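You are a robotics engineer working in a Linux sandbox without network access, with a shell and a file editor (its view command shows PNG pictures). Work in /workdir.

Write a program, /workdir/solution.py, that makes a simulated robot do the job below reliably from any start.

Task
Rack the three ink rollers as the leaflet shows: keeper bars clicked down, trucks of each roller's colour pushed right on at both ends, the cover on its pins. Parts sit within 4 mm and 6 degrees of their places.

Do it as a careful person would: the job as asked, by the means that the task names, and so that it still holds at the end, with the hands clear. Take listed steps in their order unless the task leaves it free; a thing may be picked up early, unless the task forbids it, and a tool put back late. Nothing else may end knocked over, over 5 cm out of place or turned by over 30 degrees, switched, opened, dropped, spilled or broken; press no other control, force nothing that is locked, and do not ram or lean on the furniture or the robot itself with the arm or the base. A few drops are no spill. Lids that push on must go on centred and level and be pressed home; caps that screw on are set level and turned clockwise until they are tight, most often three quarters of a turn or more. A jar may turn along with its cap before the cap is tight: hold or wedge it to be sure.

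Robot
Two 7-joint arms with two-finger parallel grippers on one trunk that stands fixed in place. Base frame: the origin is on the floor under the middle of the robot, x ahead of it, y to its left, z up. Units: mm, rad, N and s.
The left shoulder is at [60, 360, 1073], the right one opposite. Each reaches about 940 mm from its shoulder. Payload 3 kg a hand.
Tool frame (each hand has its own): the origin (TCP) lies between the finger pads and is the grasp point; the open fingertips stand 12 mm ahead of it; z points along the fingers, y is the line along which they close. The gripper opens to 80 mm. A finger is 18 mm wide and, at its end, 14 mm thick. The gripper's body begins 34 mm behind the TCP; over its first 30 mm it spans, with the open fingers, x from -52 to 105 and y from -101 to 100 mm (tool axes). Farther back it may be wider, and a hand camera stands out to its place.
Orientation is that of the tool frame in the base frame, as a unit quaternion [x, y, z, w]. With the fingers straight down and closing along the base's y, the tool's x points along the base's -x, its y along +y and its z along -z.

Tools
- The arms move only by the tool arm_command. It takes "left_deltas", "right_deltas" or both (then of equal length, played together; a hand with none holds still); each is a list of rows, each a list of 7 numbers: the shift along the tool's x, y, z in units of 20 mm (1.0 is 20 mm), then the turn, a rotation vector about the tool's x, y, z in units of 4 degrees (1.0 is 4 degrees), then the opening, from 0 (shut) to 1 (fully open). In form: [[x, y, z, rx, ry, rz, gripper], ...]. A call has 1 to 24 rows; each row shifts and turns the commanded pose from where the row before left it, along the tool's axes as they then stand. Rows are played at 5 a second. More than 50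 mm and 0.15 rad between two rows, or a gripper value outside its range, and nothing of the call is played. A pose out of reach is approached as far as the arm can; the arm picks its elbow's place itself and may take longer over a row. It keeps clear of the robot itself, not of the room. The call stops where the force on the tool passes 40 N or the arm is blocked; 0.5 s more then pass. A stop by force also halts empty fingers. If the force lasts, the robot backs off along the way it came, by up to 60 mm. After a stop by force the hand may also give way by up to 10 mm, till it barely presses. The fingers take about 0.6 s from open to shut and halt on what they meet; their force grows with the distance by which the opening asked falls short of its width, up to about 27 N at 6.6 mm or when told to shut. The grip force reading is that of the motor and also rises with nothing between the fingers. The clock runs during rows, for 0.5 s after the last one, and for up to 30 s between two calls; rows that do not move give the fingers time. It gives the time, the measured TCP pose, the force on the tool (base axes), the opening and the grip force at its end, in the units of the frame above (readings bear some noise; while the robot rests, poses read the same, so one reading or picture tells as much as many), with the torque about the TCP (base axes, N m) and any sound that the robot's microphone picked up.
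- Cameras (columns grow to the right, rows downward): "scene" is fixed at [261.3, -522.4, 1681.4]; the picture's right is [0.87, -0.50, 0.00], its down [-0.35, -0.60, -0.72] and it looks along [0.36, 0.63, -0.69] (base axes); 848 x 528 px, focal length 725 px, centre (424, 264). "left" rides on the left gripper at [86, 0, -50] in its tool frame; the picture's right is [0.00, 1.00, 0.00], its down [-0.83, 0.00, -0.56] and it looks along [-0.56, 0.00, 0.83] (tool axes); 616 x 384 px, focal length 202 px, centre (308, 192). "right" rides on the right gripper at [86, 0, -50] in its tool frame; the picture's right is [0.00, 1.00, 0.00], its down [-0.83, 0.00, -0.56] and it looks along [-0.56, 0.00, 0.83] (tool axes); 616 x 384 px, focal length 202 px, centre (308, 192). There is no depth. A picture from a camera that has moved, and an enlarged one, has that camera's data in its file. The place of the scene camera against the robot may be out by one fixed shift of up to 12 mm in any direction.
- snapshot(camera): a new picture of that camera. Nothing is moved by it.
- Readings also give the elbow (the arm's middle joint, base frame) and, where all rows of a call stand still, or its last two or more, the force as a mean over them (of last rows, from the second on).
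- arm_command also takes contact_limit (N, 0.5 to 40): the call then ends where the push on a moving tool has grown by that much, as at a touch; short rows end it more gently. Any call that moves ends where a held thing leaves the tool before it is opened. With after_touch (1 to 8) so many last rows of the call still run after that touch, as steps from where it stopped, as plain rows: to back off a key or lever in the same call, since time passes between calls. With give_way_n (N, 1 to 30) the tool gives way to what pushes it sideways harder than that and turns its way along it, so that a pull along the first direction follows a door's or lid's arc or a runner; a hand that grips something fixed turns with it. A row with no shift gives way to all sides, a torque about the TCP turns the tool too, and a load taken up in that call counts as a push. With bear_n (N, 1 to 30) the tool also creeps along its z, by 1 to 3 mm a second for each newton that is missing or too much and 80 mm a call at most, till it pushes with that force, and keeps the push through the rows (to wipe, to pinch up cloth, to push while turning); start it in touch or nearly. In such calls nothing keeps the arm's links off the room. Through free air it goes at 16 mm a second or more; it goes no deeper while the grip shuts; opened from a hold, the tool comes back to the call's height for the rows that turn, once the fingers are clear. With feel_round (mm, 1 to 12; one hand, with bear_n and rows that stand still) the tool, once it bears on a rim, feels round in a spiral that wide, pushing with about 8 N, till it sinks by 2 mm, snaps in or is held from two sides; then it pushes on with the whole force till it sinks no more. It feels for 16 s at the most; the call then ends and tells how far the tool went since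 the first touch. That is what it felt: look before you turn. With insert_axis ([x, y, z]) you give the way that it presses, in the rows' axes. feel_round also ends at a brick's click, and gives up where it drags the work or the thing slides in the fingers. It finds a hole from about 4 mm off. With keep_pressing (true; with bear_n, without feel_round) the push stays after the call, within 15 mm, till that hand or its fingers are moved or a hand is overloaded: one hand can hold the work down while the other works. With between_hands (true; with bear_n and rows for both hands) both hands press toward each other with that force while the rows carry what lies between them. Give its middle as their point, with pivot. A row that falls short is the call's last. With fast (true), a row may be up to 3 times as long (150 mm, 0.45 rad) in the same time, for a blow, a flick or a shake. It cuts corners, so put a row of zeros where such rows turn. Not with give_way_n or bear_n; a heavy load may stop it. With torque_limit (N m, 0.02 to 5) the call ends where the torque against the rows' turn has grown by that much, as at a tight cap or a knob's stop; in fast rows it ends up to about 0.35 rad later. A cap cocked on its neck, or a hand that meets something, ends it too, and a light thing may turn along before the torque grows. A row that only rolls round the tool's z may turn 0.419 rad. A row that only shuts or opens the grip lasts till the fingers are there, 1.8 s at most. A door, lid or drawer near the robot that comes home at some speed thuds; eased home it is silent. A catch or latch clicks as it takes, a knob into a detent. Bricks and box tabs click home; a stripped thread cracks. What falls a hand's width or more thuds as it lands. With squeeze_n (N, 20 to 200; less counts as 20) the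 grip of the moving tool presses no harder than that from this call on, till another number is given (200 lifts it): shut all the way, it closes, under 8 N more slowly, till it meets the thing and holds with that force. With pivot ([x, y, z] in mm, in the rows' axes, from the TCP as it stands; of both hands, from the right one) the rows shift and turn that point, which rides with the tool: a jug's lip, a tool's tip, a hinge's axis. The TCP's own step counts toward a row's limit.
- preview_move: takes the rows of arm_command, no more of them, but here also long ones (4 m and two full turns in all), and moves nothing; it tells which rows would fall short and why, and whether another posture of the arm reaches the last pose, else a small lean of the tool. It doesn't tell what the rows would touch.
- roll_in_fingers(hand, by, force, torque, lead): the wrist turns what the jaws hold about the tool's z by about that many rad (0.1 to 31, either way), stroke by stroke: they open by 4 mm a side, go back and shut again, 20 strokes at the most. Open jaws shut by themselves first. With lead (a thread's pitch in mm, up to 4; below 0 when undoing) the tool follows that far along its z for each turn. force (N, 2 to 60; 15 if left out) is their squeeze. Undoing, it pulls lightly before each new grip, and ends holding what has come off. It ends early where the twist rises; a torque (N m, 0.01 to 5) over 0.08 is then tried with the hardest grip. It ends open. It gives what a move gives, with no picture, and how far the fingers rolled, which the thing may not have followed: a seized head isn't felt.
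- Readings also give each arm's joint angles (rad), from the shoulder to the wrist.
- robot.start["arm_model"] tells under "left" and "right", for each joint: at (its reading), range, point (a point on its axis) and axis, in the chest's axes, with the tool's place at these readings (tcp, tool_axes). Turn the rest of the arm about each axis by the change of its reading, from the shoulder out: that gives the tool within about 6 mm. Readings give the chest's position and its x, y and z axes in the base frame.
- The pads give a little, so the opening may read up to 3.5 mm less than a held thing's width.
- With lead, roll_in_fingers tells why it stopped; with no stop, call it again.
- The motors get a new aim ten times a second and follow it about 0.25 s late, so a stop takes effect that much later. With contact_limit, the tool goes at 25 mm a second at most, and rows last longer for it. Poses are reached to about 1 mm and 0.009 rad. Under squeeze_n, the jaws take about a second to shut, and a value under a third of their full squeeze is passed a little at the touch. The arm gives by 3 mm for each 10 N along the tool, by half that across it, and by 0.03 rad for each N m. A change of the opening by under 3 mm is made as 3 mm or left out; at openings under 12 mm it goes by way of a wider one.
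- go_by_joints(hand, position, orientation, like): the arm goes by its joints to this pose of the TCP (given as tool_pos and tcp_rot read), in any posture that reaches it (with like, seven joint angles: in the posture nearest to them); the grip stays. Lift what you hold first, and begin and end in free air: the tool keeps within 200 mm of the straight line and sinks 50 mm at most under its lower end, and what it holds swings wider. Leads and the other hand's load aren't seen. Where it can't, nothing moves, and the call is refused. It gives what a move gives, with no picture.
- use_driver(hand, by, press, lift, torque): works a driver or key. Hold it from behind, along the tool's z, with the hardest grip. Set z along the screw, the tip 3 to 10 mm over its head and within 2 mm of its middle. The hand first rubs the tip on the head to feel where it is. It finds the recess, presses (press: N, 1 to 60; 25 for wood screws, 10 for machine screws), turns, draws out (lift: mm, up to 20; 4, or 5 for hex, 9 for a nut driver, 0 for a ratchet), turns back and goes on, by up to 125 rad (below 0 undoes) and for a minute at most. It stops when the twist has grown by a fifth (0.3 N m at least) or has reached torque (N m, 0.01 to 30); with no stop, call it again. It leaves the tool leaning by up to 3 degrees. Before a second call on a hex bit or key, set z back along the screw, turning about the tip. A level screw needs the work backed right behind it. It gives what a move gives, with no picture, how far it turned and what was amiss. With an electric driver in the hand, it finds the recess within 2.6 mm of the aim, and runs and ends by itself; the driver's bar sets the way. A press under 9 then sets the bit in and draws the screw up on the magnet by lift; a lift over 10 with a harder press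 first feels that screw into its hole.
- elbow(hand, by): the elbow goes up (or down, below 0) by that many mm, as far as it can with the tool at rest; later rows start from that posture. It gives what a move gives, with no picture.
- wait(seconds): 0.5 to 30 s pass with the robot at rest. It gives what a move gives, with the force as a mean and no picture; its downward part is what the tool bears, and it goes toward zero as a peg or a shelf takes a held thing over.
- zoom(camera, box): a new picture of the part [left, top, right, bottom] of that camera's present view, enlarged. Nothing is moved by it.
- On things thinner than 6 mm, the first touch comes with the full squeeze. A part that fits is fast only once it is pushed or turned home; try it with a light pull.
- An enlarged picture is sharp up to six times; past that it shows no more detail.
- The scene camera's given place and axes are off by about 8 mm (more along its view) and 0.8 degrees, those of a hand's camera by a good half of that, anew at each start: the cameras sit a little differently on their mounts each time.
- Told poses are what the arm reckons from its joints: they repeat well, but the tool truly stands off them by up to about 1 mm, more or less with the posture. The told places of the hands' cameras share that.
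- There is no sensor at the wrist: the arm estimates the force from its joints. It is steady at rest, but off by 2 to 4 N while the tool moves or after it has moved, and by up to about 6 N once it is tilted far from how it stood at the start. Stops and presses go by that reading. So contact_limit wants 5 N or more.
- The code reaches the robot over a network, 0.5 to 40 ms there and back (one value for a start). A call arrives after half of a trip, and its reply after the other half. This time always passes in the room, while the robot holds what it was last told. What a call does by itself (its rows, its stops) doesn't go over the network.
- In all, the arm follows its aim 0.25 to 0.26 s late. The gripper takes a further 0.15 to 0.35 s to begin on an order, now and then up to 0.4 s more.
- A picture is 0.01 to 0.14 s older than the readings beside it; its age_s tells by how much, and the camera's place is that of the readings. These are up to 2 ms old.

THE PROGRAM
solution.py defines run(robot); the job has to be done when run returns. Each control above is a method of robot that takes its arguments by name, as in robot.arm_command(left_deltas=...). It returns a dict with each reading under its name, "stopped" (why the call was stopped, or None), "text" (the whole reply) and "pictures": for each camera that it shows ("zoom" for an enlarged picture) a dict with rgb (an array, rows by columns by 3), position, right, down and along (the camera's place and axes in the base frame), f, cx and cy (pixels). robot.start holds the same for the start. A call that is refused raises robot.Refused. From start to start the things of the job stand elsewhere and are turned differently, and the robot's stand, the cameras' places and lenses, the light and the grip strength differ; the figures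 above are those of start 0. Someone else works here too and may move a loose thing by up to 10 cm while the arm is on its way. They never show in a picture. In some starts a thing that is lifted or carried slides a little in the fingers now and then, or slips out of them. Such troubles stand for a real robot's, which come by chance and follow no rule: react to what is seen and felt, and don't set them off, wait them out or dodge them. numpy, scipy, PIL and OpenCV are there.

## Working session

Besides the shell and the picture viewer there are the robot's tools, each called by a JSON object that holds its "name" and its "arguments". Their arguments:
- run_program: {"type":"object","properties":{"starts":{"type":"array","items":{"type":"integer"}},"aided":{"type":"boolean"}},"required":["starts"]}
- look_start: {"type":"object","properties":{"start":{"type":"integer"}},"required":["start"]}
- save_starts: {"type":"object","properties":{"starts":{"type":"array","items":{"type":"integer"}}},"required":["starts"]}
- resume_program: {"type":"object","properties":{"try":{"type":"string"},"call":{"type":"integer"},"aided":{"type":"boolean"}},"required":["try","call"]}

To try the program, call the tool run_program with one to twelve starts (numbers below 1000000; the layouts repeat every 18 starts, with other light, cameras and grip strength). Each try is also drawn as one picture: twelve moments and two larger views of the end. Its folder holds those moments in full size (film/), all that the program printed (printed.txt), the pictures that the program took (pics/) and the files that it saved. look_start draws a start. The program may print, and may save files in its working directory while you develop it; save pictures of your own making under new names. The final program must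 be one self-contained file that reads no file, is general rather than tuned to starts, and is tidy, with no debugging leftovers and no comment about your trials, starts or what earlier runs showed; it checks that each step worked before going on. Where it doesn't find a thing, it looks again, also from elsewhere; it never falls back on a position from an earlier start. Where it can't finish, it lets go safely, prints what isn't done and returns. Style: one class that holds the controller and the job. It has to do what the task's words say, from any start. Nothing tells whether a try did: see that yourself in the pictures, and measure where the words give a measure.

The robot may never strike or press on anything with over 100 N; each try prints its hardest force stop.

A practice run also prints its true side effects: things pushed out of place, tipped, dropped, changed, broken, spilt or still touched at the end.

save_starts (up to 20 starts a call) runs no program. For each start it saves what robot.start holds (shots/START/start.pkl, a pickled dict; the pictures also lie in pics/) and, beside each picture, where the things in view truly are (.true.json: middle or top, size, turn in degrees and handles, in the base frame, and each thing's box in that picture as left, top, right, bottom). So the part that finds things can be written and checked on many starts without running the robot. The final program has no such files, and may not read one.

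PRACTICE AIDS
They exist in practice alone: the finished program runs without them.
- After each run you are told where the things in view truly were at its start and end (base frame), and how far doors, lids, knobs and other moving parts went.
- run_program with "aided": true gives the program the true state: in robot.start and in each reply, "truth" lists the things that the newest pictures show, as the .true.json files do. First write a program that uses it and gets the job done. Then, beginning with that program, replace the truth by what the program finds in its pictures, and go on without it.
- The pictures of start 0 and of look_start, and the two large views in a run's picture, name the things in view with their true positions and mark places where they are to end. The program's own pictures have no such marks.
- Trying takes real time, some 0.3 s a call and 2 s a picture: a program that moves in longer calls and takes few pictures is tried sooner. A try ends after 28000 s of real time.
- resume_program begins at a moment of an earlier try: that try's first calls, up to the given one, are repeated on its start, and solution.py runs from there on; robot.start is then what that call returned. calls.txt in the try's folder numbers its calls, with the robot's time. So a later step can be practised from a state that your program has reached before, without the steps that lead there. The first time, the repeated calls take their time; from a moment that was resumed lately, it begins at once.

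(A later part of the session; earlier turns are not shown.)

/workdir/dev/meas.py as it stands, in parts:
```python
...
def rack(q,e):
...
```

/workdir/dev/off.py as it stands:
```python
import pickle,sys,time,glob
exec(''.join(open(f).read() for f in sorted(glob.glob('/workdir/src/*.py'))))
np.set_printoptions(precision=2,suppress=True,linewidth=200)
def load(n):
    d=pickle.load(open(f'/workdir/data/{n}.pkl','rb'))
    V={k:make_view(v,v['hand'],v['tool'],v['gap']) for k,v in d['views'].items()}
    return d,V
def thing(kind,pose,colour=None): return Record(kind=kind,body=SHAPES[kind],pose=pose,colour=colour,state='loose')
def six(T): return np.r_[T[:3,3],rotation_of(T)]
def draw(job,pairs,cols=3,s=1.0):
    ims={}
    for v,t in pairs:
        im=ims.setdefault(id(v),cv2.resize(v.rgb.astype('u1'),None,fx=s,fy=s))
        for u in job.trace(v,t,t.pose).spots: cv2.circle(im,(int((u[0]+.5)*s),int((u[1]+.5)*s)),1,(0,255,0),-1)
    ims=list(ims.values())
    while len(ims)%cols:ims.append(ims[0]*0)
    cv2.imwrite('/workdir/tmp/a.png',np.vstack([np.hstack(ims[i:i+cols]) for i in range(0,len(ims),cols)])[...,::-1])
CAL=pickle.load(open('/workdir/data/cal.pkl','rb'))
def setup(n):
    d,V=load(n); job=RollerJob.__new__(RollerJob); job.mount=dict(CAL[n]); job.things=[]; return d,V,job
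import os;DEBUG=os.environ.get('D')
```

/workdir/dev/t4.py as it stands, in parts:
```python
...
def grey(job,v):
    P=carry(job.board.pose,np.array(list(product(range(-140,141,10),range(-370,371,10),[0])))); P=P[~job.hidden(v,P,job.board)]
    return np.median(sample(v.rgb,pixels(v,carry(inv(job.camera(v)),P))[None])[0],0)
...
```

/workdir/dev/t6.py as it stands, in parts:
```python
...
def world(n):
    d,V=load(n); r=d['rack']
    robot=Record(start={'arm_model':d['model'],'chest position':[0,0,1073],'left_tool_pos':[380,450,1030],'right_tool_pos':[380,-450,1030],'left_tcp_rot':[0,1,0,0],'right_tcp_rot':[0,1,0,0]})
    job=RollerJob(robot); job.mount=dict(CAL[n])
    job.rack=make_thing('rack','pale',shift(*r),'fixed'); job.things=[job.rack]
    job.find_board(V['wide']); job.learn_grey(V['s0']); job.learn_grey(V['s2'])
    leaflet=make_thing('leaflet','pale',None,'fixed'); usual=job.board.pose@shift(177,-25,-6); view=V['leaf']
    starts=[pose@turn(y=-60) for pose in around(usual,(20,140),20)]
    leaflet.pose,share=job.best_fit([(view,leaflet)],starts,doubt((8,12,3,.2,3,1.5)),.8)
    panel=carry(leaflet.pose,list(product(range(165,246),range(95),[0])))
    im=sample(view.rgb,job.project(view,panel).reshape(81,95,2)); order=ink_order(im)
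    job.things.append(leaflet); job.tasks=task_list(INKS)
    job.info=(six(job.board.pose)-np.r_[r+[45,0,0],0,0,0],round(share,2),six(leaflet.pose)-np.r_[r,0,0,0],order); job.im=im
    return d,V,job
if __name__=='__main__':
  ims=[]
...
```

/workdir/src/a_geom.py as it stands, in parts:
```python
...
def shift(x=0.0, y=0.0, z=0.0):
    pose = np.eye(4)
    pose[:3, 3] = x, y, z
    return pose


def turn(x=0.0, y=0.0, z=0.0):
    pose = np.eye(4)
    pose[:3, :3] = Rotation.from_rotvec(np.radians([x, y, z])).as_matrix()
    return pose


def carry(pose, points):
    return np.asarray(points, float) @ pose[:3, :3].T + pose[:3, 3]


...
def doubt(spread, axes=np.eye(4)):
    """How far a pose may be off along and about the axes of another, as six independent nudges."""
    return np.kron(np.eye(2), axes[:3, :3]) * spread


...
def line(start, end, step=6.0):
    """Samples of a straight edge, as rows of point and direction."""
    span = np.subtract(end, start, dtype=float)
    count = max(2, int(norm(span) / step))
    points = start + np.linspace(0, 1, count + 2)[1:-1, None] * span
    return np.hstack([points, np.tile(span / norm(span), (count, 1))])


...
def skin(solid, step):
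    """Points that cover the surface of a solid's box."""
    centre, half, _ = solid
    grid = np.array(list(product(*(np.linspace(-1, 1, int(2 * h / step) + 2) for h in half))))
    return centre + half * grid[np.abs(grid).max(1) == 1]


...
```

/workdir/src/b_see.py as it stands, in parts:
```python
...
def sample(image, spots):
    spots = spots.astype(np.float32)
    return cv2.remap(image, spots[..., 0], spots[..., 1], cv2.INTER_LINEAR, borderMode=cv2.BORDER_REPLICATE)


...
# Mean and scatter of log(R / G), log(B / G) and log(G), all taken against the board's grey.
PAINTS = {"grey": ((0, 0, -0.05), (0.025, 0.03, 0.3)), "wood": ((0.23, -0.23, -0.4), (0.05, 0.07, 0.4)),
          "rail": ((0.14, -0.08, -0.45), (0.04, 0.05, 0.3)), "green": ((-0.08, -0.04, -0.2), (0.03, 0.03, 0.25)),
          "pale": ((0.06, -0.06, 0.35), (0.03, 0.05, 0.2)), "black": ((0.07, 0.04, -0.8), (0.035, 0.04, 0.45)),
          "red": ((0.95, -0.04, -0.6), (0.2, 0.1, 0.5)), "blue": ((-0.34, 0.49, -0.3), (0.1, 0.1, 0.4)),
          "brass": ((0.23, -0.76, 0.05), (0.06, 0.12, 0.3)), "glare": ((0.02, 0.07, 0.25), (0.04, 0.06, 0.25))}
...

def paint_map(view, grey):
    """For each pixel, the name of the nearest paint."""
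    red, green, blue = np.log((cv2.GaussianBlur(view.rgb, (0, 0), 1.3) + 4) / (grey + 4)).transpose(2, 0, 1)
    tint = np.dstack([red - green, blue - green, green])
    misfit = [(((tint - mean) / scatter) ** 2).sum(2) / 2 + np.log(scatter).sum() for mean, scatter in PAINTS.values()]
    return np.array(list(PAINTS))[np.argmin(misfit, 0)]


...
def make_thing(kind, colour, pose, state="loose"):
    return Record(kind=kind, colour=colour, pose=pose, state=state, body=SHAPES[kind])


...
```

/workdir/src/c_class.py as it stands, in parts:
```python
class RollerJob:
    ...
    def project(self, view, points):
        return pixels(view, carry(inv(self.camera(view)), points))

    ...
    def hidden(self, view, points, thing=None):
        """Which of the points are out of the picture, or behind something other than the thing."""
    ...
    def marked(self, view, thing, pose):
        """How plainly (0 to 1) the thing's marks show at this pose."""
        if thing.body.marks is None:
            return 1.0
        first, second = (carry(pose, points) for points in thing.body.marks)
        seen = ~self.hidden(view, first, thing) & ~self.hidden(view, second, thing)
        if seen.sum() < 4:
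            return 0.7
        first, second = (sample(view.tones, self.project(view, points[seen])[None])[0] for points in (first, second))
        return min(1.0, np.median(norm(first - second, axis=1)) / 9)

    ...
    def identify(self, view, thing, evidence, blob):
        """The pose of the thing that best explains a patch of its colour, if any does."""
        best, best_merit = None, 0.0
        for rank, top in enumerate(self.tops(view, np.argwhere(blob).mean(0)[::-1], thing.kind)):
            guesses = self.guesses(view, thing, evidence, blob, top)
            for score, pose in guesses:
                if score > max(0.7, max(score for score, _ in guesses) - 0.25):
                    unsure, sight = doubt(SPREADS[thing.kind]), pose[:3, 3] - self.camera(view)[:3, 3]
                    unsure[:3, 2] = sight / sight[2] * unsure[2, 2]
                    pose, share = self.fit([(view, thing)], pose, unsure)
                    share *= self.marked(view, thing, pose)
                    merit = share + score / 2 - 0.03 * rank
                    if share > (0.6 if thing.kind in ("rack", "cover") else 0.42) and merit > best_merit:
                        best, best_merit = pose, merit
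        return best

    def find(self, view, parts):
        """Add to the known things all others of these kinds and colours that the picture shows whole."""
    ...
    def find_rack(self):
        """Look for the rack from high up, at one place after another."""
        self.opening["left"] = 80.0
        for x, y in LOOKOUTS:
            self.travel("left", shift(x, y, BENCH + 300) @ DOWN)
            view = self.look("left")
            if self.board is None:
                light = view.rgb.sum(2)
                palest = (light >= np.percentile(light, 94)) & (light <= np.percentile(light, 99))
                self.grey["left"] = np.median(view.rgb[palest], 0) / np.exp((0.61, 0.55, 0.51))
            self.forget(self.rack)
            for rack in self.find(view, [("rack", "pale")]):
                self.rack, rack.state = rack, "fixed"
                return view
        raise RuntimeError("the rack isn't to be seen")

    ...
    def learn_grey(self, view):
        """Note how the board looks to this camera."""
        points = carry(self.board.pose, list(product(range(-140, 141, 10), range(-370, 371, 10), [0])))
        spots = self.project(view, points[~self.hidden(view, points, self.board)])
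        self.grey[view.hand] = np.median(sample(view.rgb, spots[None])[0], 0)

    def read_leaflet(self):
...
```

```bash
cd /workdir; cat > dev/t7.py <<'E'
exec(open('dev/t6.py').read().split("if __name__")[0])
pairs=[]
for n in map(int,sys.argv[1:]):
    d,V,job=world(n); v=V['s2']
    of=job.fit; om=job.marked
    def marked(view,thing,pose):
        m=om(view,thing,pose)
        if thing.kind=='cover': print('   cover',six(pose)-np.r_[d['rack'],0,0,0],'share %.2f marked %.2f'%(last[0],m))
        return m
    last=[0]
    def fit(*a,**k):
        r=of(*a,**k); last[0]=r[1]; return r
    job.fit=fit; job.marked=marked
    print(n); job.find(v,[('cover','black')])
    c=make_thing('cover','black',shift(*d['rack'])@shift(-10,-280,8)); c.pose,s=of([(v,c)],c.pose,doubt(SPREADS['cover'])); print(' true',six(c.pose)-np.r_[d['rack'],0,0,0],s,om(v,c,c.pose)); pairs.append((v,c))
draw(job,pairs,2,1.3)
E
python3 dev/t7.py 19 28 32 35
```

```text
19
   cover [ 118.44 -180.13   -0.14   -0.7    -0.52   -0.79] share 0.40 marked 1.00
   cover [ 118.36 -180.15   -0.05   -0.65   -0.53   -0.67] share 0.39 marked 1.00
   cover [ 115.54 -179.84    3.79    0.63   -0.43    0.54] share 0.44 marked 1.00
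   cover [ 117.83 -179.09   -0.2     0.1    -0.03   29.41] share 0.34 marked 0.81
   cover [ 118.58 -178.77   -1.51    0.12   -0.11   38.92] share 0.37 marked 0.84
   cover [ 118.96 -178.56   -1.74    0.12   -0.25   51.74] share 0.36 marked 0.78
   cover [ 119.26 -178.8    -1.67   -0.11   -0.36   63.41] share 0.35 marked 0.92
   cover [ 119.39 -178.49   -2.72    0.18   -0.05   67.57] share 0.40 marked 0.97
   cover [ 119.24 -178.42   -2.15    0.03   -0.31   81.23] share 0.30 marked 1.00
   cover [ 117.48 -179.23    0.95   -0.03   -0.46   83.68] share 0.31 marked 0.84
   cover [ 118.58 -179.37   -0.35   -0.37   -0.31  101.12] share 0.32 marked 0.88
   cover [ 118.6  -179.1    -0.82   -0.27   -0.5   115.32] share 0.33 marked 0.71
   cover [ 119.63 -178.51   -2.21   -0.25   -0.44  115.79] share 0.43 marked 1.00
   cover [ 119.2  -178.4    -2.26    0.05   -0.27  121.81] share 0.38 marked 0.76
   cover [ 118.44 -179.3    -0.54   -0.35   -0.16  139.82] share 0.34 marked 0.77
   cover [ 118.59 -179.19   -0.78   -0.44   -0.22  150.78] share 0.37 marked 0.69
   cover [ 118.38 -179.38   -0.34   -0.46   -0.11  163.78] share 0.35 marked 1.00
   cover [ 118.5  -180.14   -0.36   -0.92    1.31  179.01] share 0.43 marked 1.00
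   cover [ 114.07 -180.34    6.02    0.43   -0.2     0.24] share 0.43 marked 1.00
   cover [ 114.27 -180.27    5.7     0.44   -0.25    0.31] share 0.42 marked 1.00
   cover [ 114.5  -181.22    6.22   -0.1    -0.32   22.76] share 0.29 marked 0.95
   cover [ 115.   -180.2     4.19    0.08   -0.     29.56] share 0.30 marked 0.82
   cover [ 116.06 -179.8     2.38   -0.12    0.05   38.69] share 0.33 marked 0.87
   cover [ 113.52 -181.77    8.04   -0.18   -0.34   54.74] share 0.29 marked 1.00
   cover [ 113.94 -180.91    6.46   -0.02   -0.29   62.1 ] share 0.33 marked 1.00
   cover [ 114.12 -180.94    6.42   -0.13   -0.41   72.08] share 0.31 marked 1.00
   cover [ 114.4  -181.05    5.97   -0.22   -0.25   74.75] share 0.27 marked 0.97
   cover [ 113.71 -180.47    6.59    0.23   -0.4    84.66] share 0.32 marked 0.97
   cover [ 114.2  -181.21    6.28    0.08   -0.28  102.24] share 0.29 marked 0.92
   cover [ 114.63 -181.81    5.74   -0.06    0.12  114.  ] share 0.32 marked 0.81
   cover [ 114.96 -180.77    5.11   -0.18   -0.33  120.45] share 0.31 marked 0.83
   cover [ 114.76 -181.26    5.38    0.01   -0.19  127.13] share 0.30 marked 0.83
   cover [ 113.71 -180.84    6.67   -0.04   -0.31  142.2 ] share 0.30 marked 1.00
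   cover [ 114.42 -180.69    5.43   -0.26    0.14  152.13] share 0.30 marked 0.91
   cover [ 113.27 -181.2     7.36   -0.05   -0.04  163.85] share 0.31 marked 1.00
   cover [ 113.95 -180.37    6.18    0.32    0.58 -179.85] share 0.43 marked 1.00
 true [  -9.58 -279.21    9.93    0.15   -0.27    0.09] 0.8810810810810811 1.0
28
   cover [ 140.94 -127.33   -2.48    0.19    0.2     0.59] share 0.62 marked 1.00
   cover [ 140.83 -127.43   -2.01    0.21    0.05   13.39] share 0.46 marked 0.96
   cover [ 141.76 -126.82   -3.6     0.08    0.09   19.47] share 0.54 marked 0.83
   cover [ 140.97 -127.47   -2.19    0.01    0.11   31.16] share 0.45 marked 0.60
   cover [ 141.03 -127.41   -2.6    -0.01    0.14   41.  ] share 0.44 marked 0.45
   cover [ 141.85 -126.78   -3.68    0.13    0.17   48.24] share 0.62 marked 0.80
   cover [ 141.23 -127.26   -2.82    0.03    0.15   65.57] share 0.55 marked 1.00
   cover [ 142.31 -126.45   -4.4     0.2     0.18   67.8 ] share 0.60 marked 1.00
   cover [ 141.11 -127.45   -2.48   -0.03    0.07   78.57] share 0.43 marked 0.81
   cover [ 141.67 -126.85   -3.81    0.28    0.27   84.38] share 0.57 marked 1.00
   cover [ 141.52 -127.09   -3.22    0.08    0.21  100.24] share 0.56 marked 1.00
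   cover [ 140.54 -127.93   -0.83   -0.14   -0.32  106.63] share 0.42 marked 0.82
   cover [ 141.54 -127.05   -3.3     0.21    0.22  115.35] share 0.48 marked 0.95
   cover [ 140.27 -127.98   -1.5     0.05    0.1   131.49] share 0.37 marked 0.72
   cover [ 141.05 -127.56   -1.56   -0.19   -0.18  141.66] share 0.43 marked 0.79
   cover [ 141.8  -126.82   -4.04    0.37    0.27  152.2 ] share 0.59 marked 0.90
   cover [ 141.57 -126.91   -3.53    0.41   -0.03  158.02] share 0.58 marked 1.00
   cover [ 139.11 -129.17    0.82   -0.62    0.23  175.63] share 0.42 marked 1.00
   cover [ 132.27 -134.73    7.04   -0.18   -0.32   -0.16] share 0.47 marked 1.00
   cover [ 132.16 -134.93    7.15   -0.12   -0.36   -0.02] share 0.46 marked 1.00
   cover [ 137.96 -129.63    2.57    0.14   -0.05   13.34] share 0.39 marked 1.00
   cover [ 133.77 -132.39    6.63    0.07    0.15   30.75] share 0.39 marked 0.94
   cover [ 136.67 -130.66    3.86   -0.09    0.07   39.87] share 0.37 marked 0.84
   cover [ 135.29 -131.71    4.79   -0.05    0.22   47.98] share 0.37 marked 0.65
   cover [ 135.56 -131.56    4.35   -0.16    0.37   64.96] share 0.38 marked 1.00
   cover [ 138.46 -129.2     0.91    0.19    0.21   67.8 ] share 0.38 marked 0.96
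   cover [ 131.51 -135.51    8.68   -0.27   -0.19   76.95] share 0.35 marked 1.00
   cover [ 131.15 -135.19    5.88    0.83    0.66   91.18] share 0.40 marked 1.00
   cover [ 131.26 -135.17    5.69    0.78    0.63   91.19] share 0.41 marked 1.00
   cover [ 137.88 -130.      3.9    -0.06   -0.01  108.73] share 0.34 marked 0.92
   cover [ 131.6  -134.7     7.35    0.12   -0.16  114.06] share 0.35 marked 0.91
   cover [ 131.57 -135.11    7.72   -0.14    0.    130.39] share 0.36 marked 0.99
   cover [ 136.72 -130.66    3.76   -0.02    0.04  140.74] share 0.38 marked 0.82
   cover [ 131.95 -133.82    6.61    0.04   -0.07  156.26] share 0.37 marked 0.70
   cover [ 134.94 -131.54    5.81   -0.06   -0.02  158.25] share 0.41 marked 0.84
   cover [ 132.2  -134.68    7.31   -0.29    0.32  179.76] share 0.46 marked 1.00
 true [  -9.36 -279.2     9.37   -0.02   -0.05    0.08] 0.8776595744680851 1.0
32
 true [  -9.78 -279.64    9.63   -0.07   -0.17    0.11] 0.8978494623655914 1.0
35
 true [ -10.25 -279.93    9.71   -0.06    0.07    0.04] 0.8736842105263158 1.0
```

View /workdir/tmp/a.png

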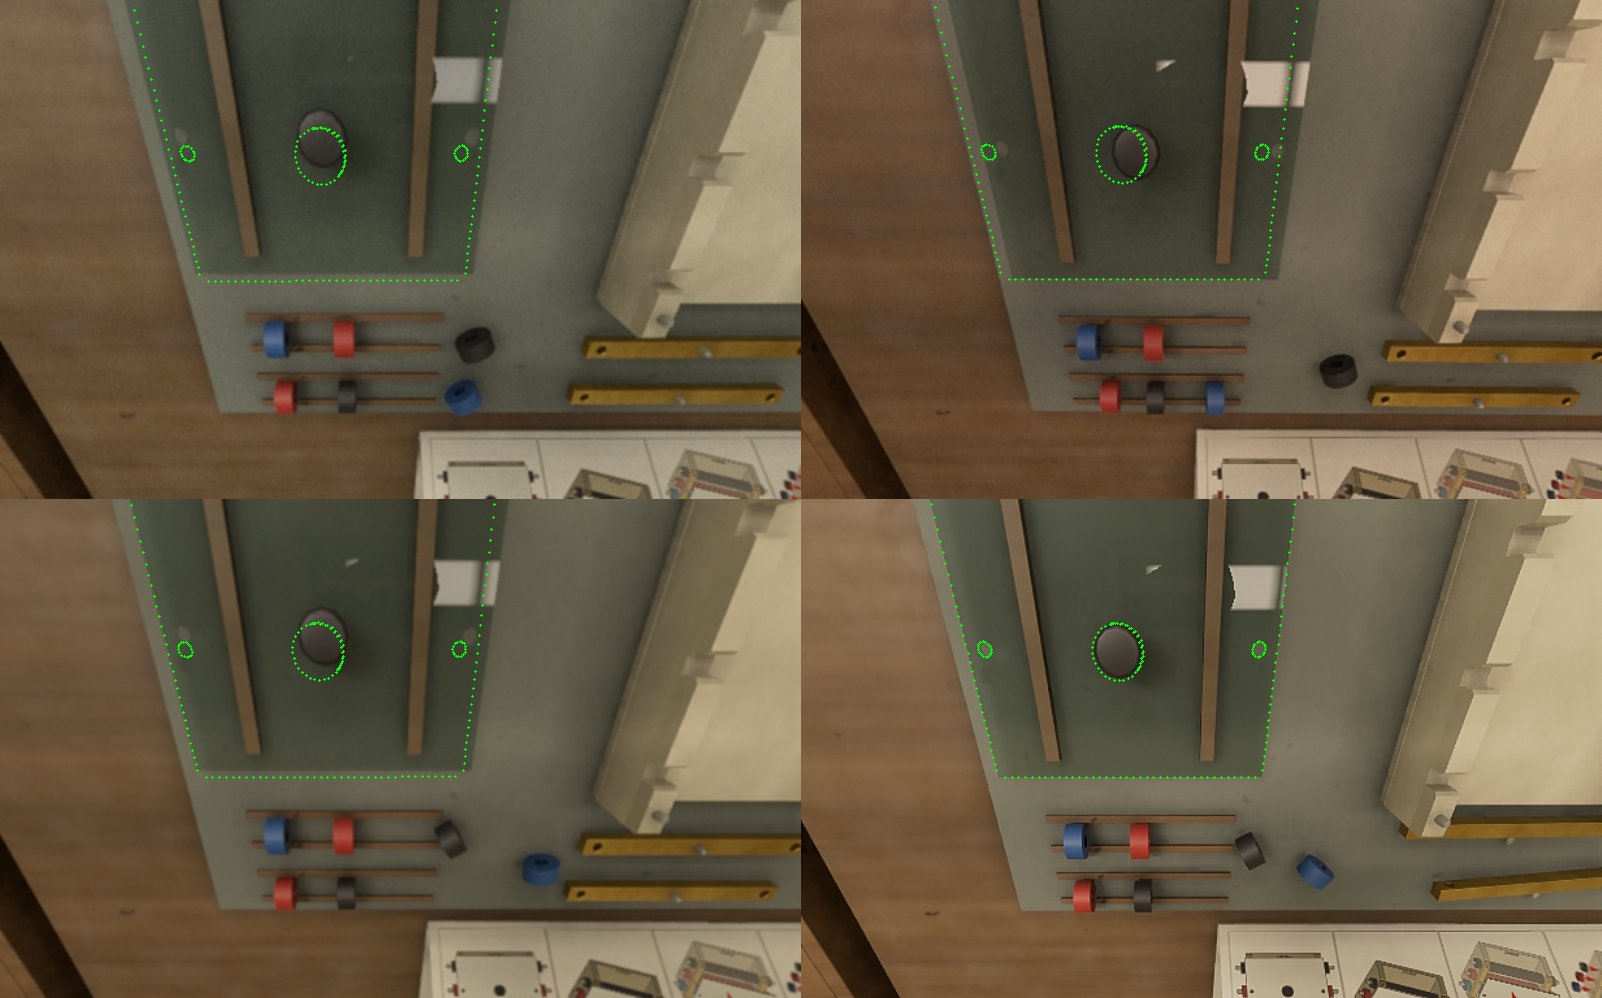

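```bash
cd /workdir; cat > dev/t8.py <<'E'
exec(open('dev/t6.py').read().split("if __name__")[0])
COL={"grey":(128,128,128),"wood":(120,70,30),"rail":(180,120,90),"green":(0,160,0),"pale":(255,255,200),"black":(0,0,0),"red":(255,0,0),"blue":(0,0,255),"brass":(255,200,0),"glare":(255,0,255)}
def pm(v,grey):
    p=paint_map(v,grey); o=np.zeros(p.shape+(3,),'u1')
    for k,c in COL.items(): o[p==k]=c
    return o
if __name__=='__main__':
  ims=[]
  for a in sys.argv[1:]:
    n,k=a.split(':'); d,V,job=world(int(n)); v=V[k]; ims.append(np.vstack([v.rgb.astype('u1'),pm(v,job.grey[v.hand])]))
  cv2.imwrite('tmp/a.png',np.hstack(ims)[...,::-1])
E
python3 dev/t8.py 19:s2 32:s2 20:s1
```

```text
(no output)
```

View /workdir/tmp/a.png

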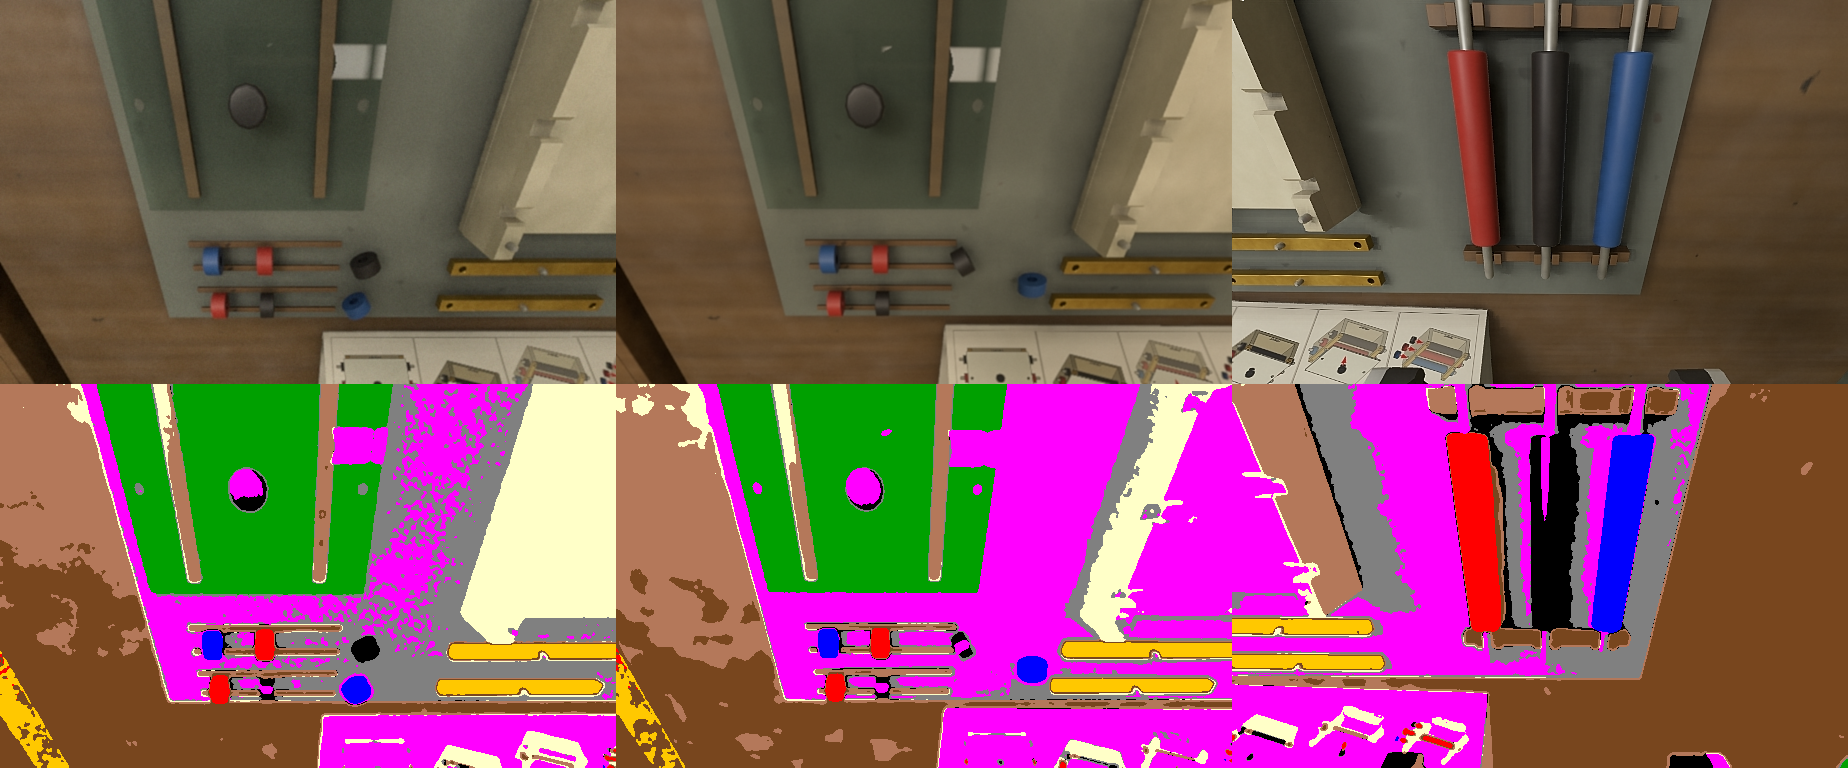

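```bash
cd /workdir; python3 - <<'E'
c=open('src/c_class.py').read()
c=c.replace('''        self.grey[view.hand] = np.median(sample(view.rgb, spots[None])[0], 0)
''','''        self.grey[view.hand] = shade(sample(view.rgb, spots[None]), 65, 85)
''')
c=c.replace('''                light = view.rgb.sum(2)
                palest = (light >= np.percentile(light, 94)) & (light <= np.percentile(light, 99))
                self.grey["left"] = np.median(view.rgb[palest], 0) / np.exp((0.61, 0.55, 0.51))
''','''                self.grey["left"] = shade(view.rgb, 94, 99) / np.exp((0.61, 0.55, 0.51))
''')
open('src/c_class.py','w').write(c)
b=open('src/b_see.py').read()
b=b.replace('''def paint_map(view, grey):''','''def shade(rgb, low, high):
    """The typical colour of the pixels between two percentiles of brightness."""
    light = rgb.sum(2)
    return np.median(rgb[(light >= np.percentile(light, low)) & (light <= np.percentile(light, high))], 0)


def paint_map(view, grey):''')
open('src/b_see.py','w').write(b)
E
sed -i "s/job.learn_grey(V\['s0'\])/job.learn_grey(V['wide'])/" dev/t6.py
cat > dev/t9.py <<'E'
exec(open('dev/t6.py').read().split("if __name__")[0])
from collections import defaultdict
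S=defaultdict(list)
for n in range(18,36):
    d,V,job=world(n); r=d['rack']; g=dict(job.grey)
    job.learn_grey(V['s1']); g1=job.grey['left']
    print(n,g['left'],g['right'],np.log(g1/g['left']),np.log(shade(V['wide'].rgb,94,99)/g['left']))
    T=[]
    for x in d['truth']:
        nm=x['name'];c=x['centre']
        if 'truck' in nm: T.append(make_thing('truck',nm.split()[0],shift(*c)@turn(z=x['yaw']+90)))
        if 'ink' in nm: T.append(make_thing('roller',nm.split()[0],shift(*c)@turn(z=x['yaw']+90)))
        if 'bar' in nm and c[2]>761: T.append(make_thing('bar','brass',shift(*c)@shift(z=-10)))
    T.append(make_thing('cover','black',shift(*r)@shift(-10,-280,8)))
    for k in ('s0','s1','s2','L1','L2','R1','Rf1','Lf1'):
        v=V[k]
        red,green,blue=np.log((cv2.GaussianBlur(v.rgb,(0,0),1.3)+4)/(g[v.hand]+4)).transpose(2,0,1); tint=np.dstack([red-green,blue-green,green])
        def add(key,P,t=None):
            P=P[~job.hidden(v,P,t)]
            if len(P)>10:
                X=sample(tint,job.project(v,P)[None])[0]; S[key].append(X[np.random.permutation(len(X))[:60]])
        for t in T:
            c=t.body.centres[0]; P=carry(t.pose,c+0.6*(skin(t.body.solids[0],3)-c))
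            add((t.colour,t.kind),P,t)
        add(('green',''),carry(T[-1].pose,list(product(range(-70,71,10),(-75,-65,-35,35,65,75),[3]))))
        add(('grey',''),carry(job.rack.pose,list(product(range(-100,100,10),(-170,-150,-130,-110,110,130,150,170),[0]))))
        add(('pale',''),carry(job.rack.pose,list(product(range(-80,80,10),range(-70,70,10),[12.5]))))
        add(('wood',''),carry(job.rack.pose,list(product((-200,-160,-130,210),range(-400,400,20),[-12]))))
for k in sorted(S):
    X=np.vstack(S[k]); print(k,len(X),*[np.percentile(X[:,i],(2,10,50,90,98)) for i in range(3)])
pickle.dump(dict(S),open('tmp/S.pkl','wb'))
E
python3 dev/t9.py
```

```text
18 [105.95 104.    88.74] [80.12 77.82 67.25] [-0.05 -0.04 -0.01] [0.62 0.58 0.61]
19 [107.83 105.69  88.75] [93.52 90.8  76.  ] [-0.2  -0.21 -0.19] [0.65 0.61 0.65]
20 [112.03 111.    96.05] [101.21 101.44  89.25] [-0.12 -0.12 -0.09] [0.64 0.61 0.64]
21 [141.75 132.69 112.59] [121.56 110.84  89.62] [-0.09 -0.09 -0.08] [0.48 0.49 0.55]
22 [111.15 103.35  87.67] [83.45 78.68 67.17] [-0.08 -0.08 -0.06] [0.63 0.61 0.65]
23 [117.03 109.03  92.98] [102.48 101.18  88.78] [0.09 0.09 0.11] [0.58 0.57 0.61]
24 [117.63 111.2   90.59] [113.51 103.91  83.08] [-0.03 -0.03 -0.01] [0.59 0.59 0.65]
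25 [126.51 118.51 100.21] [111.96 107.86  91.  ] [-0.05 -0.05 -0.05] [0.57 0.56 0.6 ]
26 [89.83 82.85 67.92] [88.17 85.3  74.95] [0.14 0.15 0.18] [0.64 0.62 0.66]
27 [105.33  97.7   75.27] [98.9  96.15 75.52] [-0.08 -0.08 -0.06] [0.63 0.6  0.65]
28 [117.96 112.44  91.78] [97.54 88.54 71.07] [-0.17 -0.17 -0.16] [0.59 0.57 0.6 ]
29 [103.38  98.78  81.  ] [89.56 89.28 74.23] [-0.05 -0.05 -0.04] [0.64 0.63 0.67]
30 [94.17 89.55 73.24] [99.68 96.65 80.39] [0.02 0.03 0.04] [0.63 0.61 0.63]
31 [109.23 102.09  86.15] [81.25 89.   85.91] [-0.   -0.    0.03] [0.57 0.56 0.63]
32 [103.59  98.24  79.92] [92.31 88.31 70.79] [-0.1 -0.1 -0.1] [0.64 0.61 0.64]
33 [89.13 83.01 70.48] [83.47 77.62 66.44] [0.   0.   0.02] [0.68 0.66 0.69]
34 [94.6  90.16 76.87] [94.88 91.78 80.  ] [0.08 0.08 0.08] [0.66 0.63 0.64]
35 [143.57 130.04 103.47] [108.88 100.41  80.97] [-0.13 -0.13 -0.13] [0.51 0.51 0.58]
('black', 'cover') 3105 [0.01 0.02 0.04 0.09 0.11] [-0.11 -0.07  0.06  0.1   0.11] [-1.6  -1.46 -0.61 -0.21 -0.06]
('black', 'roller') 2978 [0.04 0.05 0.1  0.95 1.  ] [-0.1  -0.07  0.01  0.07  0.09] [-1.69 -1.49 -0.78 -0.41 -0.28]
('black', 'truck') 5494 [0.02 0.03 0.06 0.1  0.14] [-0.12 -0.06  0.03  0.09  0.1 ] [-2.32 -1.64 -0.91 -0.36 -0.23]
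('blue', 'roller') 1151 [-0.5  -0.48 -0.43 -0.27  0.08] [0.06 0.47 0.55 0.58 0.59] [-0.65 -0.55 -0.36 -0.15 -0.05]
('blue', 'truck') 4703 [-0.47 -0.42 -0.35 -0.22 -0.17] [0.37 0.42 0.5  0.55 0.58] [-1.39 -1.09 -0.45 -0.03  0.14]
('brass', 'bar') 8927 [0.14 0.2  0.23 0.26 0.27] [-0.88 -0.83 -0.74 -0.62 -0.25] [-0.55 -0.41 -0.01  0.21  0.34]
('green', '') 3888 [-0.11 -0.1  -0.07  0.15  0.17] [-0.36 -0.25 -0.04 -0.01  0.08] [-1.41 -1.11 -0.36 -0.16  0.07]
('grey', '') 4386 [-0.02 -0.02 -0.01  0.01  0.03] [-0.03 -0.01  0.01  0.03  0.04] [-0.52 -0.31  0.    0.14  0.24]
('pale', '') 7473 [0.   0.02 0.05 0.07 0.08] [-0.1  -0.08 -0.04  0.    0.02] [-0.17  0.14  0.44  0.58  0.68]
('red', 'roller') 4368 [0.23 0.76 0.98 1.15 1.2 ] [-0.19 -0.13 -0.03  0.03  0.05] [-1.44 -1.21 -0.63 -0.24  0.01]
('red', 'truck') 3369 [0.64 0.7  0.96 1.08 1.21] [-0.2  -0.15 -0.04  0.05  0.06] [-2.18 -1.76 -0.62 -0.17 -0.07]
('wood', '') 3849 [0.08 0.13 0.18 0.23 0.25] [-0.26 -0.22 -0.12 -0.06 -0.02] [-0.7  -0.51 -0.2   0.01  0.1 ]
```

```bash
cd /workdir; python3 - <<'E'
b=open('src/b_see.py').read()
i=b.index('PAINTS = {'); j=b.index('INKS = ')
b=b[:i]+'''PAINTS = (("grey", (0, 0.01, -0.05), (0.02, 0.025, 0.28)), ("wood", (0.19, -0.15, -0.3), (0.05, 0.08, 0.4)),
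          ("green", (-0.08, -0.04, -0.35), (0.03, 0.03, 0.3)), ("pale", (0.05, -0.04, 0.42), (0.03, 0.04, 0.22)),
          ("white", (0.01, 0.06, 0.5), (0.03, 0.04, 0.22)), ("brass", (0.23, -0.74, -0.05), (0.06, 0.12, 0.3)),
          ("black", (0.07, 0.02, -1.15), (0.035, 0.06, 0.45)), ("black", (0.04, 0.085, -0.45), (0.02, 0.025, 0.25)),
          ("red", (0.95, -0.04, -0.65), (0.2, 0.1, 0.55)), ("blue", (-0.36, 0.5, -0.45), (0.1, 0.1, 0.45)))
'''+b[j:]
b=b.replace('''for mean, scatter in PAINTS.values()]
    return np.array(list(PAINTS))[np.argmin(misfit, 0)]''','''for _, mean, scatter in PAINTS]
    return np.array([name for name, _, _ in PAINTS])[np.argmin(misfit, 0)]''')
open('src/b_see.py','w').write(b)
c=open('src/c_class.py').read()
c=c.replace("np.median(norm(first - second, axis=1)) / 9)","norm(np.median(first - second, 0)) / (20 if thing.kind == \"cover\" else 9))")
c=c.replace("np.exp((0.61, 0.55, 0.51))","np.exp((0.55, 0.5, 0.48))")
open('src/c_class.py','w').write(c)
E
sed -i 's/"glare"/"white"/' dev/t8.py; python3 dev/t6.py 2>&1 | grep -v "^[0-9]"; python3 dev/t8.py 19:s2 32:s2 20:s1
```

```text
[ WARN:0@114.475] global loadsave.cpp:1063 imwrite_ Unsupported depth image for selected encoder is fallbacked to CV_8U.
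    5.4 12 0  | brass bar e0.7 z[1.   0.03 0.  ] [168.5   35.82   6.61]
    7.4 14 0  | black truck e432.0 z[-0.  0.  1.] [-35.12 224.67  13.66] black truck e491.3 z[ 0.05 -0.    1.  ] [-36.52 287.38  13.54]
    5.6 12 0  |
    6.8 13 0  | brass bar e2.4 z[-0.99 -0.11 -0.01] [137.83  32.43   6.87] black truck e353.3 z[-0.01  0.    1.  ] [-33.52 227.55  14.37]
    7.7 15 0 MISS black ink roller | brass bar e0.9 z[1.   0.06 0.  ] [187.81  55.09   6.86] black roller e12.7 z[-0.01  0.    1.  ] [ 55.54 273.48  13.97] black truck e437.4 z[ 0.01 -0.    1.  ] [-24.12 273.3   13.81] black truck e394.9 z[ 0.01 -0.    1.  ] [-36.54 225.04  14.05] black truck e443.1 z[-0.   -0.04  1.  ] [108.11 293.76  13.9 ]
    4.6 12 0  |
    8.7 13 0  | black truck e433.2 z[-0.03  0.02  1.  ] [-34.95 228.3   14.33]
    5.2 12 0  | brass bar e0.7 z[-0.96  0.28 -0.  ] [178.    81.45   6.65]
    5.0 12 0  |
    6.5 12 0 MISS black ink roller | black roller e16.3 z[ 0.01 -0.    1.  ] [ 52.49 273.83   6.56]
    7.2 15 0 MISS black roller truck | black cover e215.7 z[ 0. -0.  1.] [ 141.61 -126.94   10.76] black truck e395.8 z[-0.02  0.02  1.  ] [-35.09 227.43  13.83] black truck e422.5 z[-0.   -0.02  1.  ] [110.98 296.09  13.91] black truck e441.7 z[-0.    0.01  1.  ] [  5.55 294.11  13.77]
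    5.6 12 0  | brass bar e1.2 z[1.   0.03 0.  ] [127.24  69.73   6.11]
    5.2 12 0  |
    7.2 12 0 MISS black ink roller | brass bar e0.9 z[-0.99  0.11 -0.01] [162.17  33.93   6.11] black roller e14.9 z[ 0.01 -0.    1.  ] [ 53.09 273.38   8.52]
    5.0 13 0  | black truck e448.7 z[ 0.01 -0.    1.  ] [-33.81 226.82  13.96]
    5.4 12 0  |
    6.9 12 0  | brass bar e0.8 z[ 0.98 -0.19  0.  ] [133.53  12.96   6.43]
    6.4 13 0  | brass bar e1.3 z[1.   0.01 0.  ] [116.1   21.03   6.13] brass bar e1.0 z[0.99 0.1  0.  ] [169.06  67.44   6.17] black roller e5.0 z[-0.01  0.    1.  ] [ 45.9  274.76  16.19] black truck e447.4 z[-0.03  0.01  1.  ] [-35.75 228.6   13.67]
```

View /workdir/tmp/a.png

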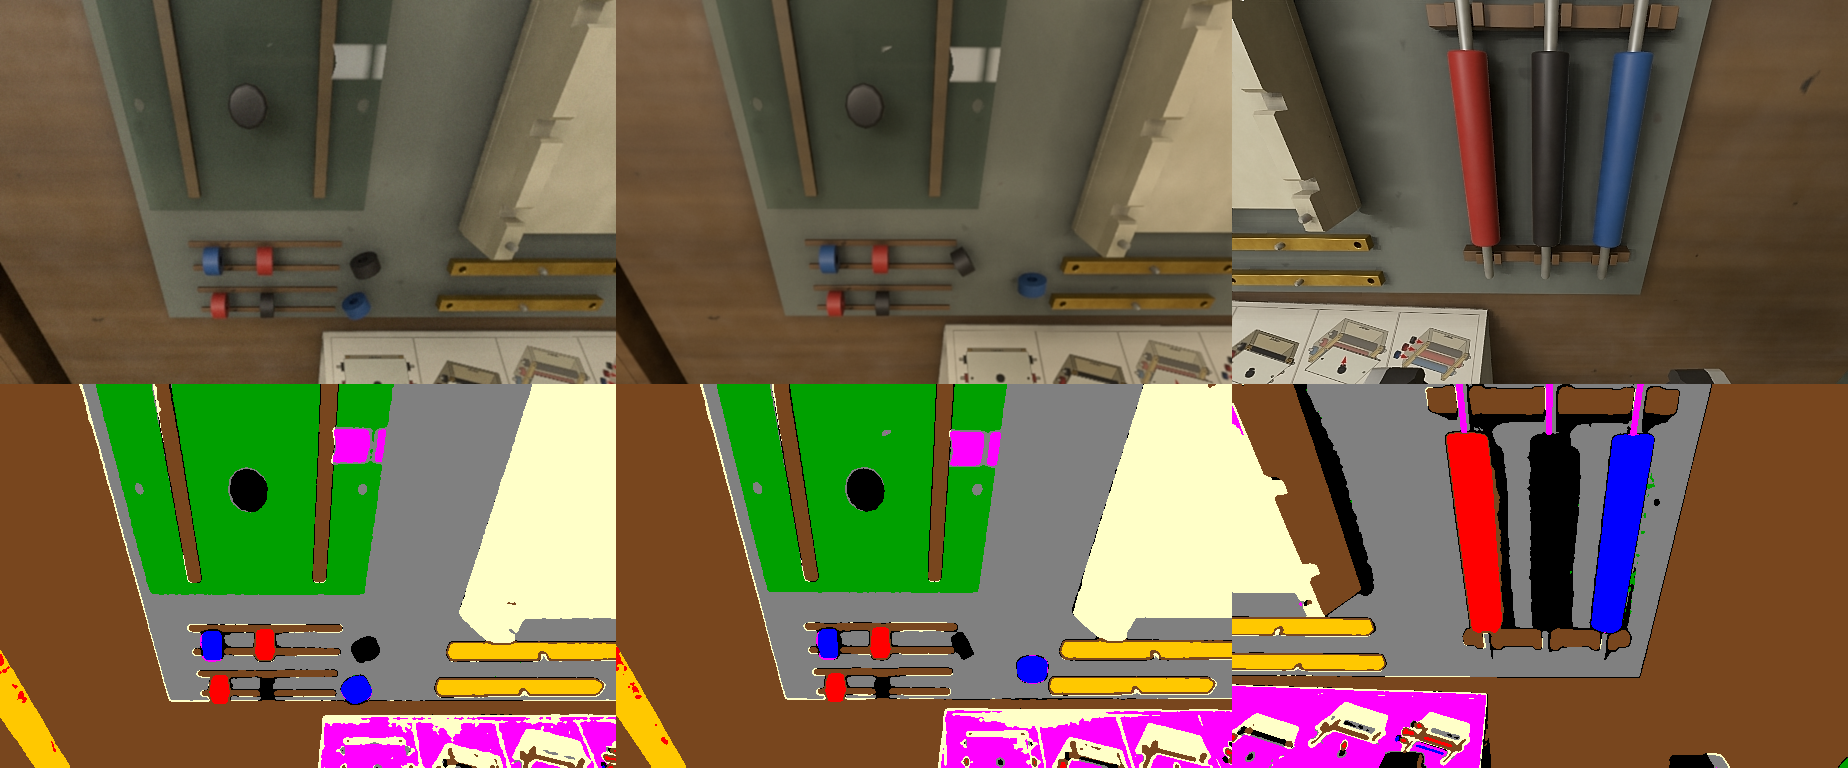

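```bash
cd /workdir; cat > dev/t10.py <<'E'
exec(open('dev/t6.py').read().split("if __name__")[0])
import matplotlib; 
E
python3 -c "import matplotlib" ; cat > dev/t10.py <<'E'
exec(open('dev/t6.py').read().split("if __name__")[0])
S=pickle.load(open('tmp/S.pkl','rb'))
B=np.vstack(S[('black','truck')]+S[('black','roller')]+S[('black','cover')])
X=[]
for n in range(18,36):
    d,V,job=world(n); r=d['rack']; v=V['s1']
    red,green,blue=np.log((cv2.GaussianBlur(v.rgb,(0,0),1.3)+4)/(job.grey['left']+4)).transpose(2,0,1); tint=np.dstack([red-green,blue-green,green])
    T=[make_thing('roller','x',shift(*x['centre'])@turn(z=90)) for x in d['truth'] if 'ink' in x['name']]
    job.things+=T
    P=carry(job.rack.pose,list(product(range(-30,120,4),range(95,370,4),[0.5]))); 
    ok=np.ones(len(P),bool)
    for e in product((-2,2),(-2,2),(0,)): ok&=~job.hidden(v,P+e)
    X.append(sample(tint,job.project(v,P[ok])[None])[0])
X=np.vstack(X)
im=np.full((700,1500,3),255,'u1')
for k,(i,o) in enumerate(((0,200),(1,750),(2,1250))):
    for D,c in((X[::3],(0,160,0)),(B,(0,0,255))):
        for p in D:
            val=p[i] if i<2 else (p[0]+p[1])/2
            cv2.circle(im,(int(o+val*1500),int(100-p[2]*250)),1,c,-1)
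    cv2.line(im,(o,0),(o,700),(0,0,0)); cv2.line(im,(o+150,0),(o+150,700),(200,200,200))
for g in(0,-.5,-1,-1.5,-2): cv2.line(im,(0,int(100-g*250)),(1500,int(100-g*250)),(200,200,200))
cv2.imwrite('tmp/a.png',im)
E
python3 dev/t10.py
```

```text
Traceback (most recent call last):
  File "<string>", line 1, in <module>
    import matplotlib
ModuleNotFoundError: No module named 'matplotlib'
```

View /workdir/tmp/a.png

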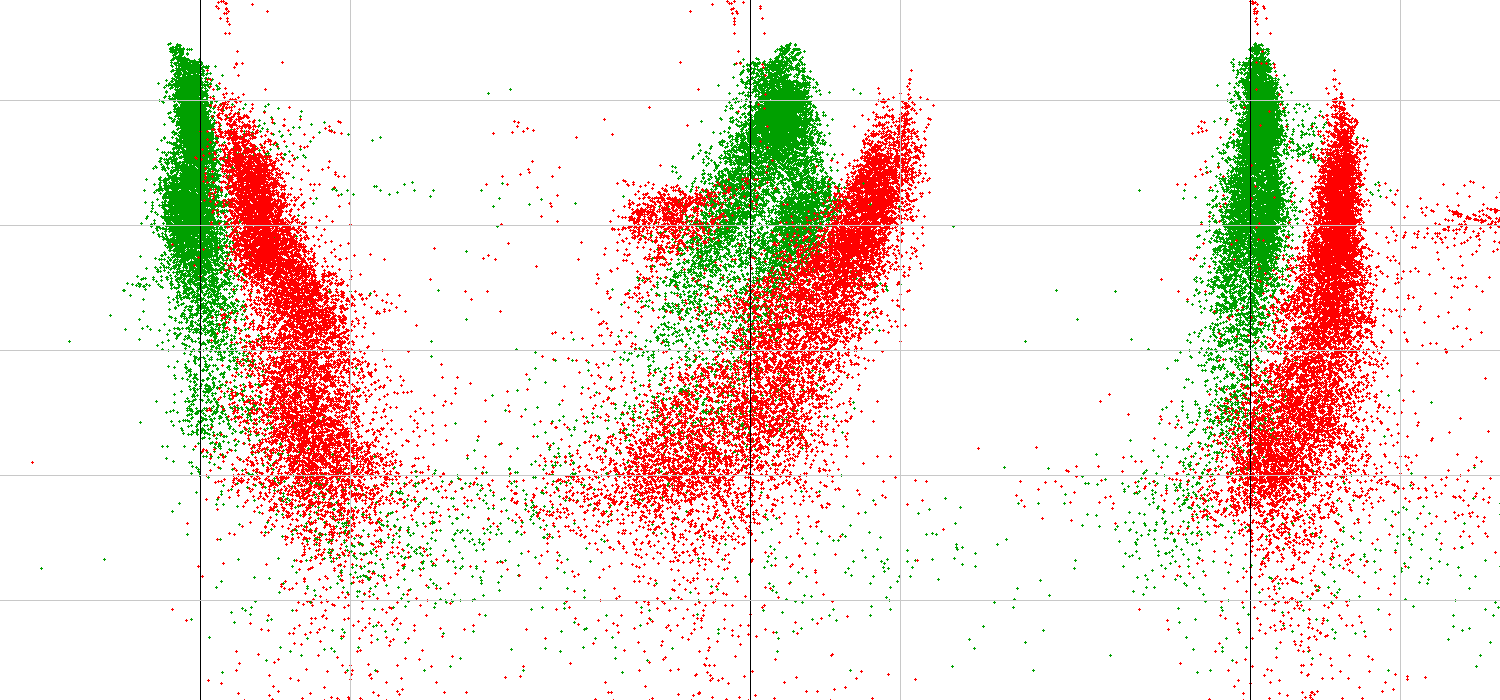

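```bash
cd /workdir; python3 - <<'E'
b=open('src/b_see.py').read()
i=b.index('PAINTS = ('); j=b.index('INKS = ')
b=b[:i]+'''PAINTS = (("grey", (-0.005, 0.015, -0.1), (0.018, 0.025, 0.28)), ("grey", (0, -0.015, -0.9), (0.02, 0.04, 0.3)),
          ("wood", (0.19, -0.15, -0.4), (0.05, 0.08, 0.5)), ("green", (-0.08, -0.04, -0.35), (0.03, 0.03, 0.3)),
          ("pale", (0.05, -0.04, 0.42), (0.03, 0.04, 0.22)), ("white", (0.01, 0.06, 0.5), (0.03, 0.04, 0.22)),
          ("black", (0.038, 0.08, -0.4), (0.018, 0.025, 0.25)), ("black", (0.062, 0.04, -0.85), (0.02, 0.035, 0.25)),
          ("black", (0.075, -0.01, -1.5), (0.03, 0.05, 0.35)), ("brass", (0.23, -0.74, -0.05), (0.06, 0.12, 0.3)),
          ("red", (0.95, -0.04, -0.65), (0.2, 0.1, 0.55)), ("blue", (-0.36, 0.5, -0.45), (0.1, 0.1, 0.45)))
'''+b[j:]
open('src/b_see.py','w').write(b)
c=open('src/c_class.py').read()
c=c.replace('''(0.6 if thing.kind in ("rack", "cover") else 0.42)''','''{"rack": 0.6, "cover": 0.68}.get(thing.kind, 0.42)''')
open('src/c_class.py','w').write(c)
E
python3 dev/t6.py 2>&1 | grep -v "^[0-9]"; python3 dev/t8.py 22:s1 28:s1 31:s1
```

```text
[ WARN:0@99.528] global loadsave.cpp:1063 imwrite_ Unsupported depth image for selected encoder is fallbacked to CV_8U.
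    4.8 12 0  | brass bar e0.6 z[1.   0.03 0.  ] [168.48  35.88   6.67] black roller e4.6 z[-0.02  0.    1.  ] [ 45.43 273.85  16.45]
    4.9 12 0  |
    4.6 12 0  |
    6.4 12 0  | brass bar e2.4 z[-0.99 -0.11 -0.01] [137.82  32.51   6.85]
    6.8 12 0  | brass bar e1.0 z[1.   0.06 0.  ] [187.84  55.07   6.82]
    4.5 12 0  |
    9.7 12 1  |
    4.7 12 0  | brass bar e0.7 z[-0.96  0.28 -0.  ] [177.97  81.43   6.68]
    4.7 12 0  |
    4.7 12 0  | black roller e4.9 z[-0.02  0.    1.  ] [ 45.27 273.55  16.11]
    6.0 12 0 MISS black roller truck | black cover e215.7 z[ 0. -0.  1.] [ 141.6  -126.99   10.74]
    5.0 12 0  | brass bar e1.2 z[1.   0.04 0.  ] [127.24  69.72   6.06]
    4.4 12 0  |
    5.1 12 0  | brass bar e0.9 z[-0.99  0.11 -0.  ] [162.16  33.95   6.14]
    4.7 12 0  |
    4.6 12 0  |
    6.0 12 0  | brass bar e0.8 z[ 0.98 -0.19  0.  ] [133.53  12.95   6.42]
    5.5 12 0  | brass bar e1.3 z[1.   0.01 0.  ] [116.09  21.02   6.13] brass bar e1.0 z[0.99 0.1  0.  ] [169.08  67.48   6.14]
```

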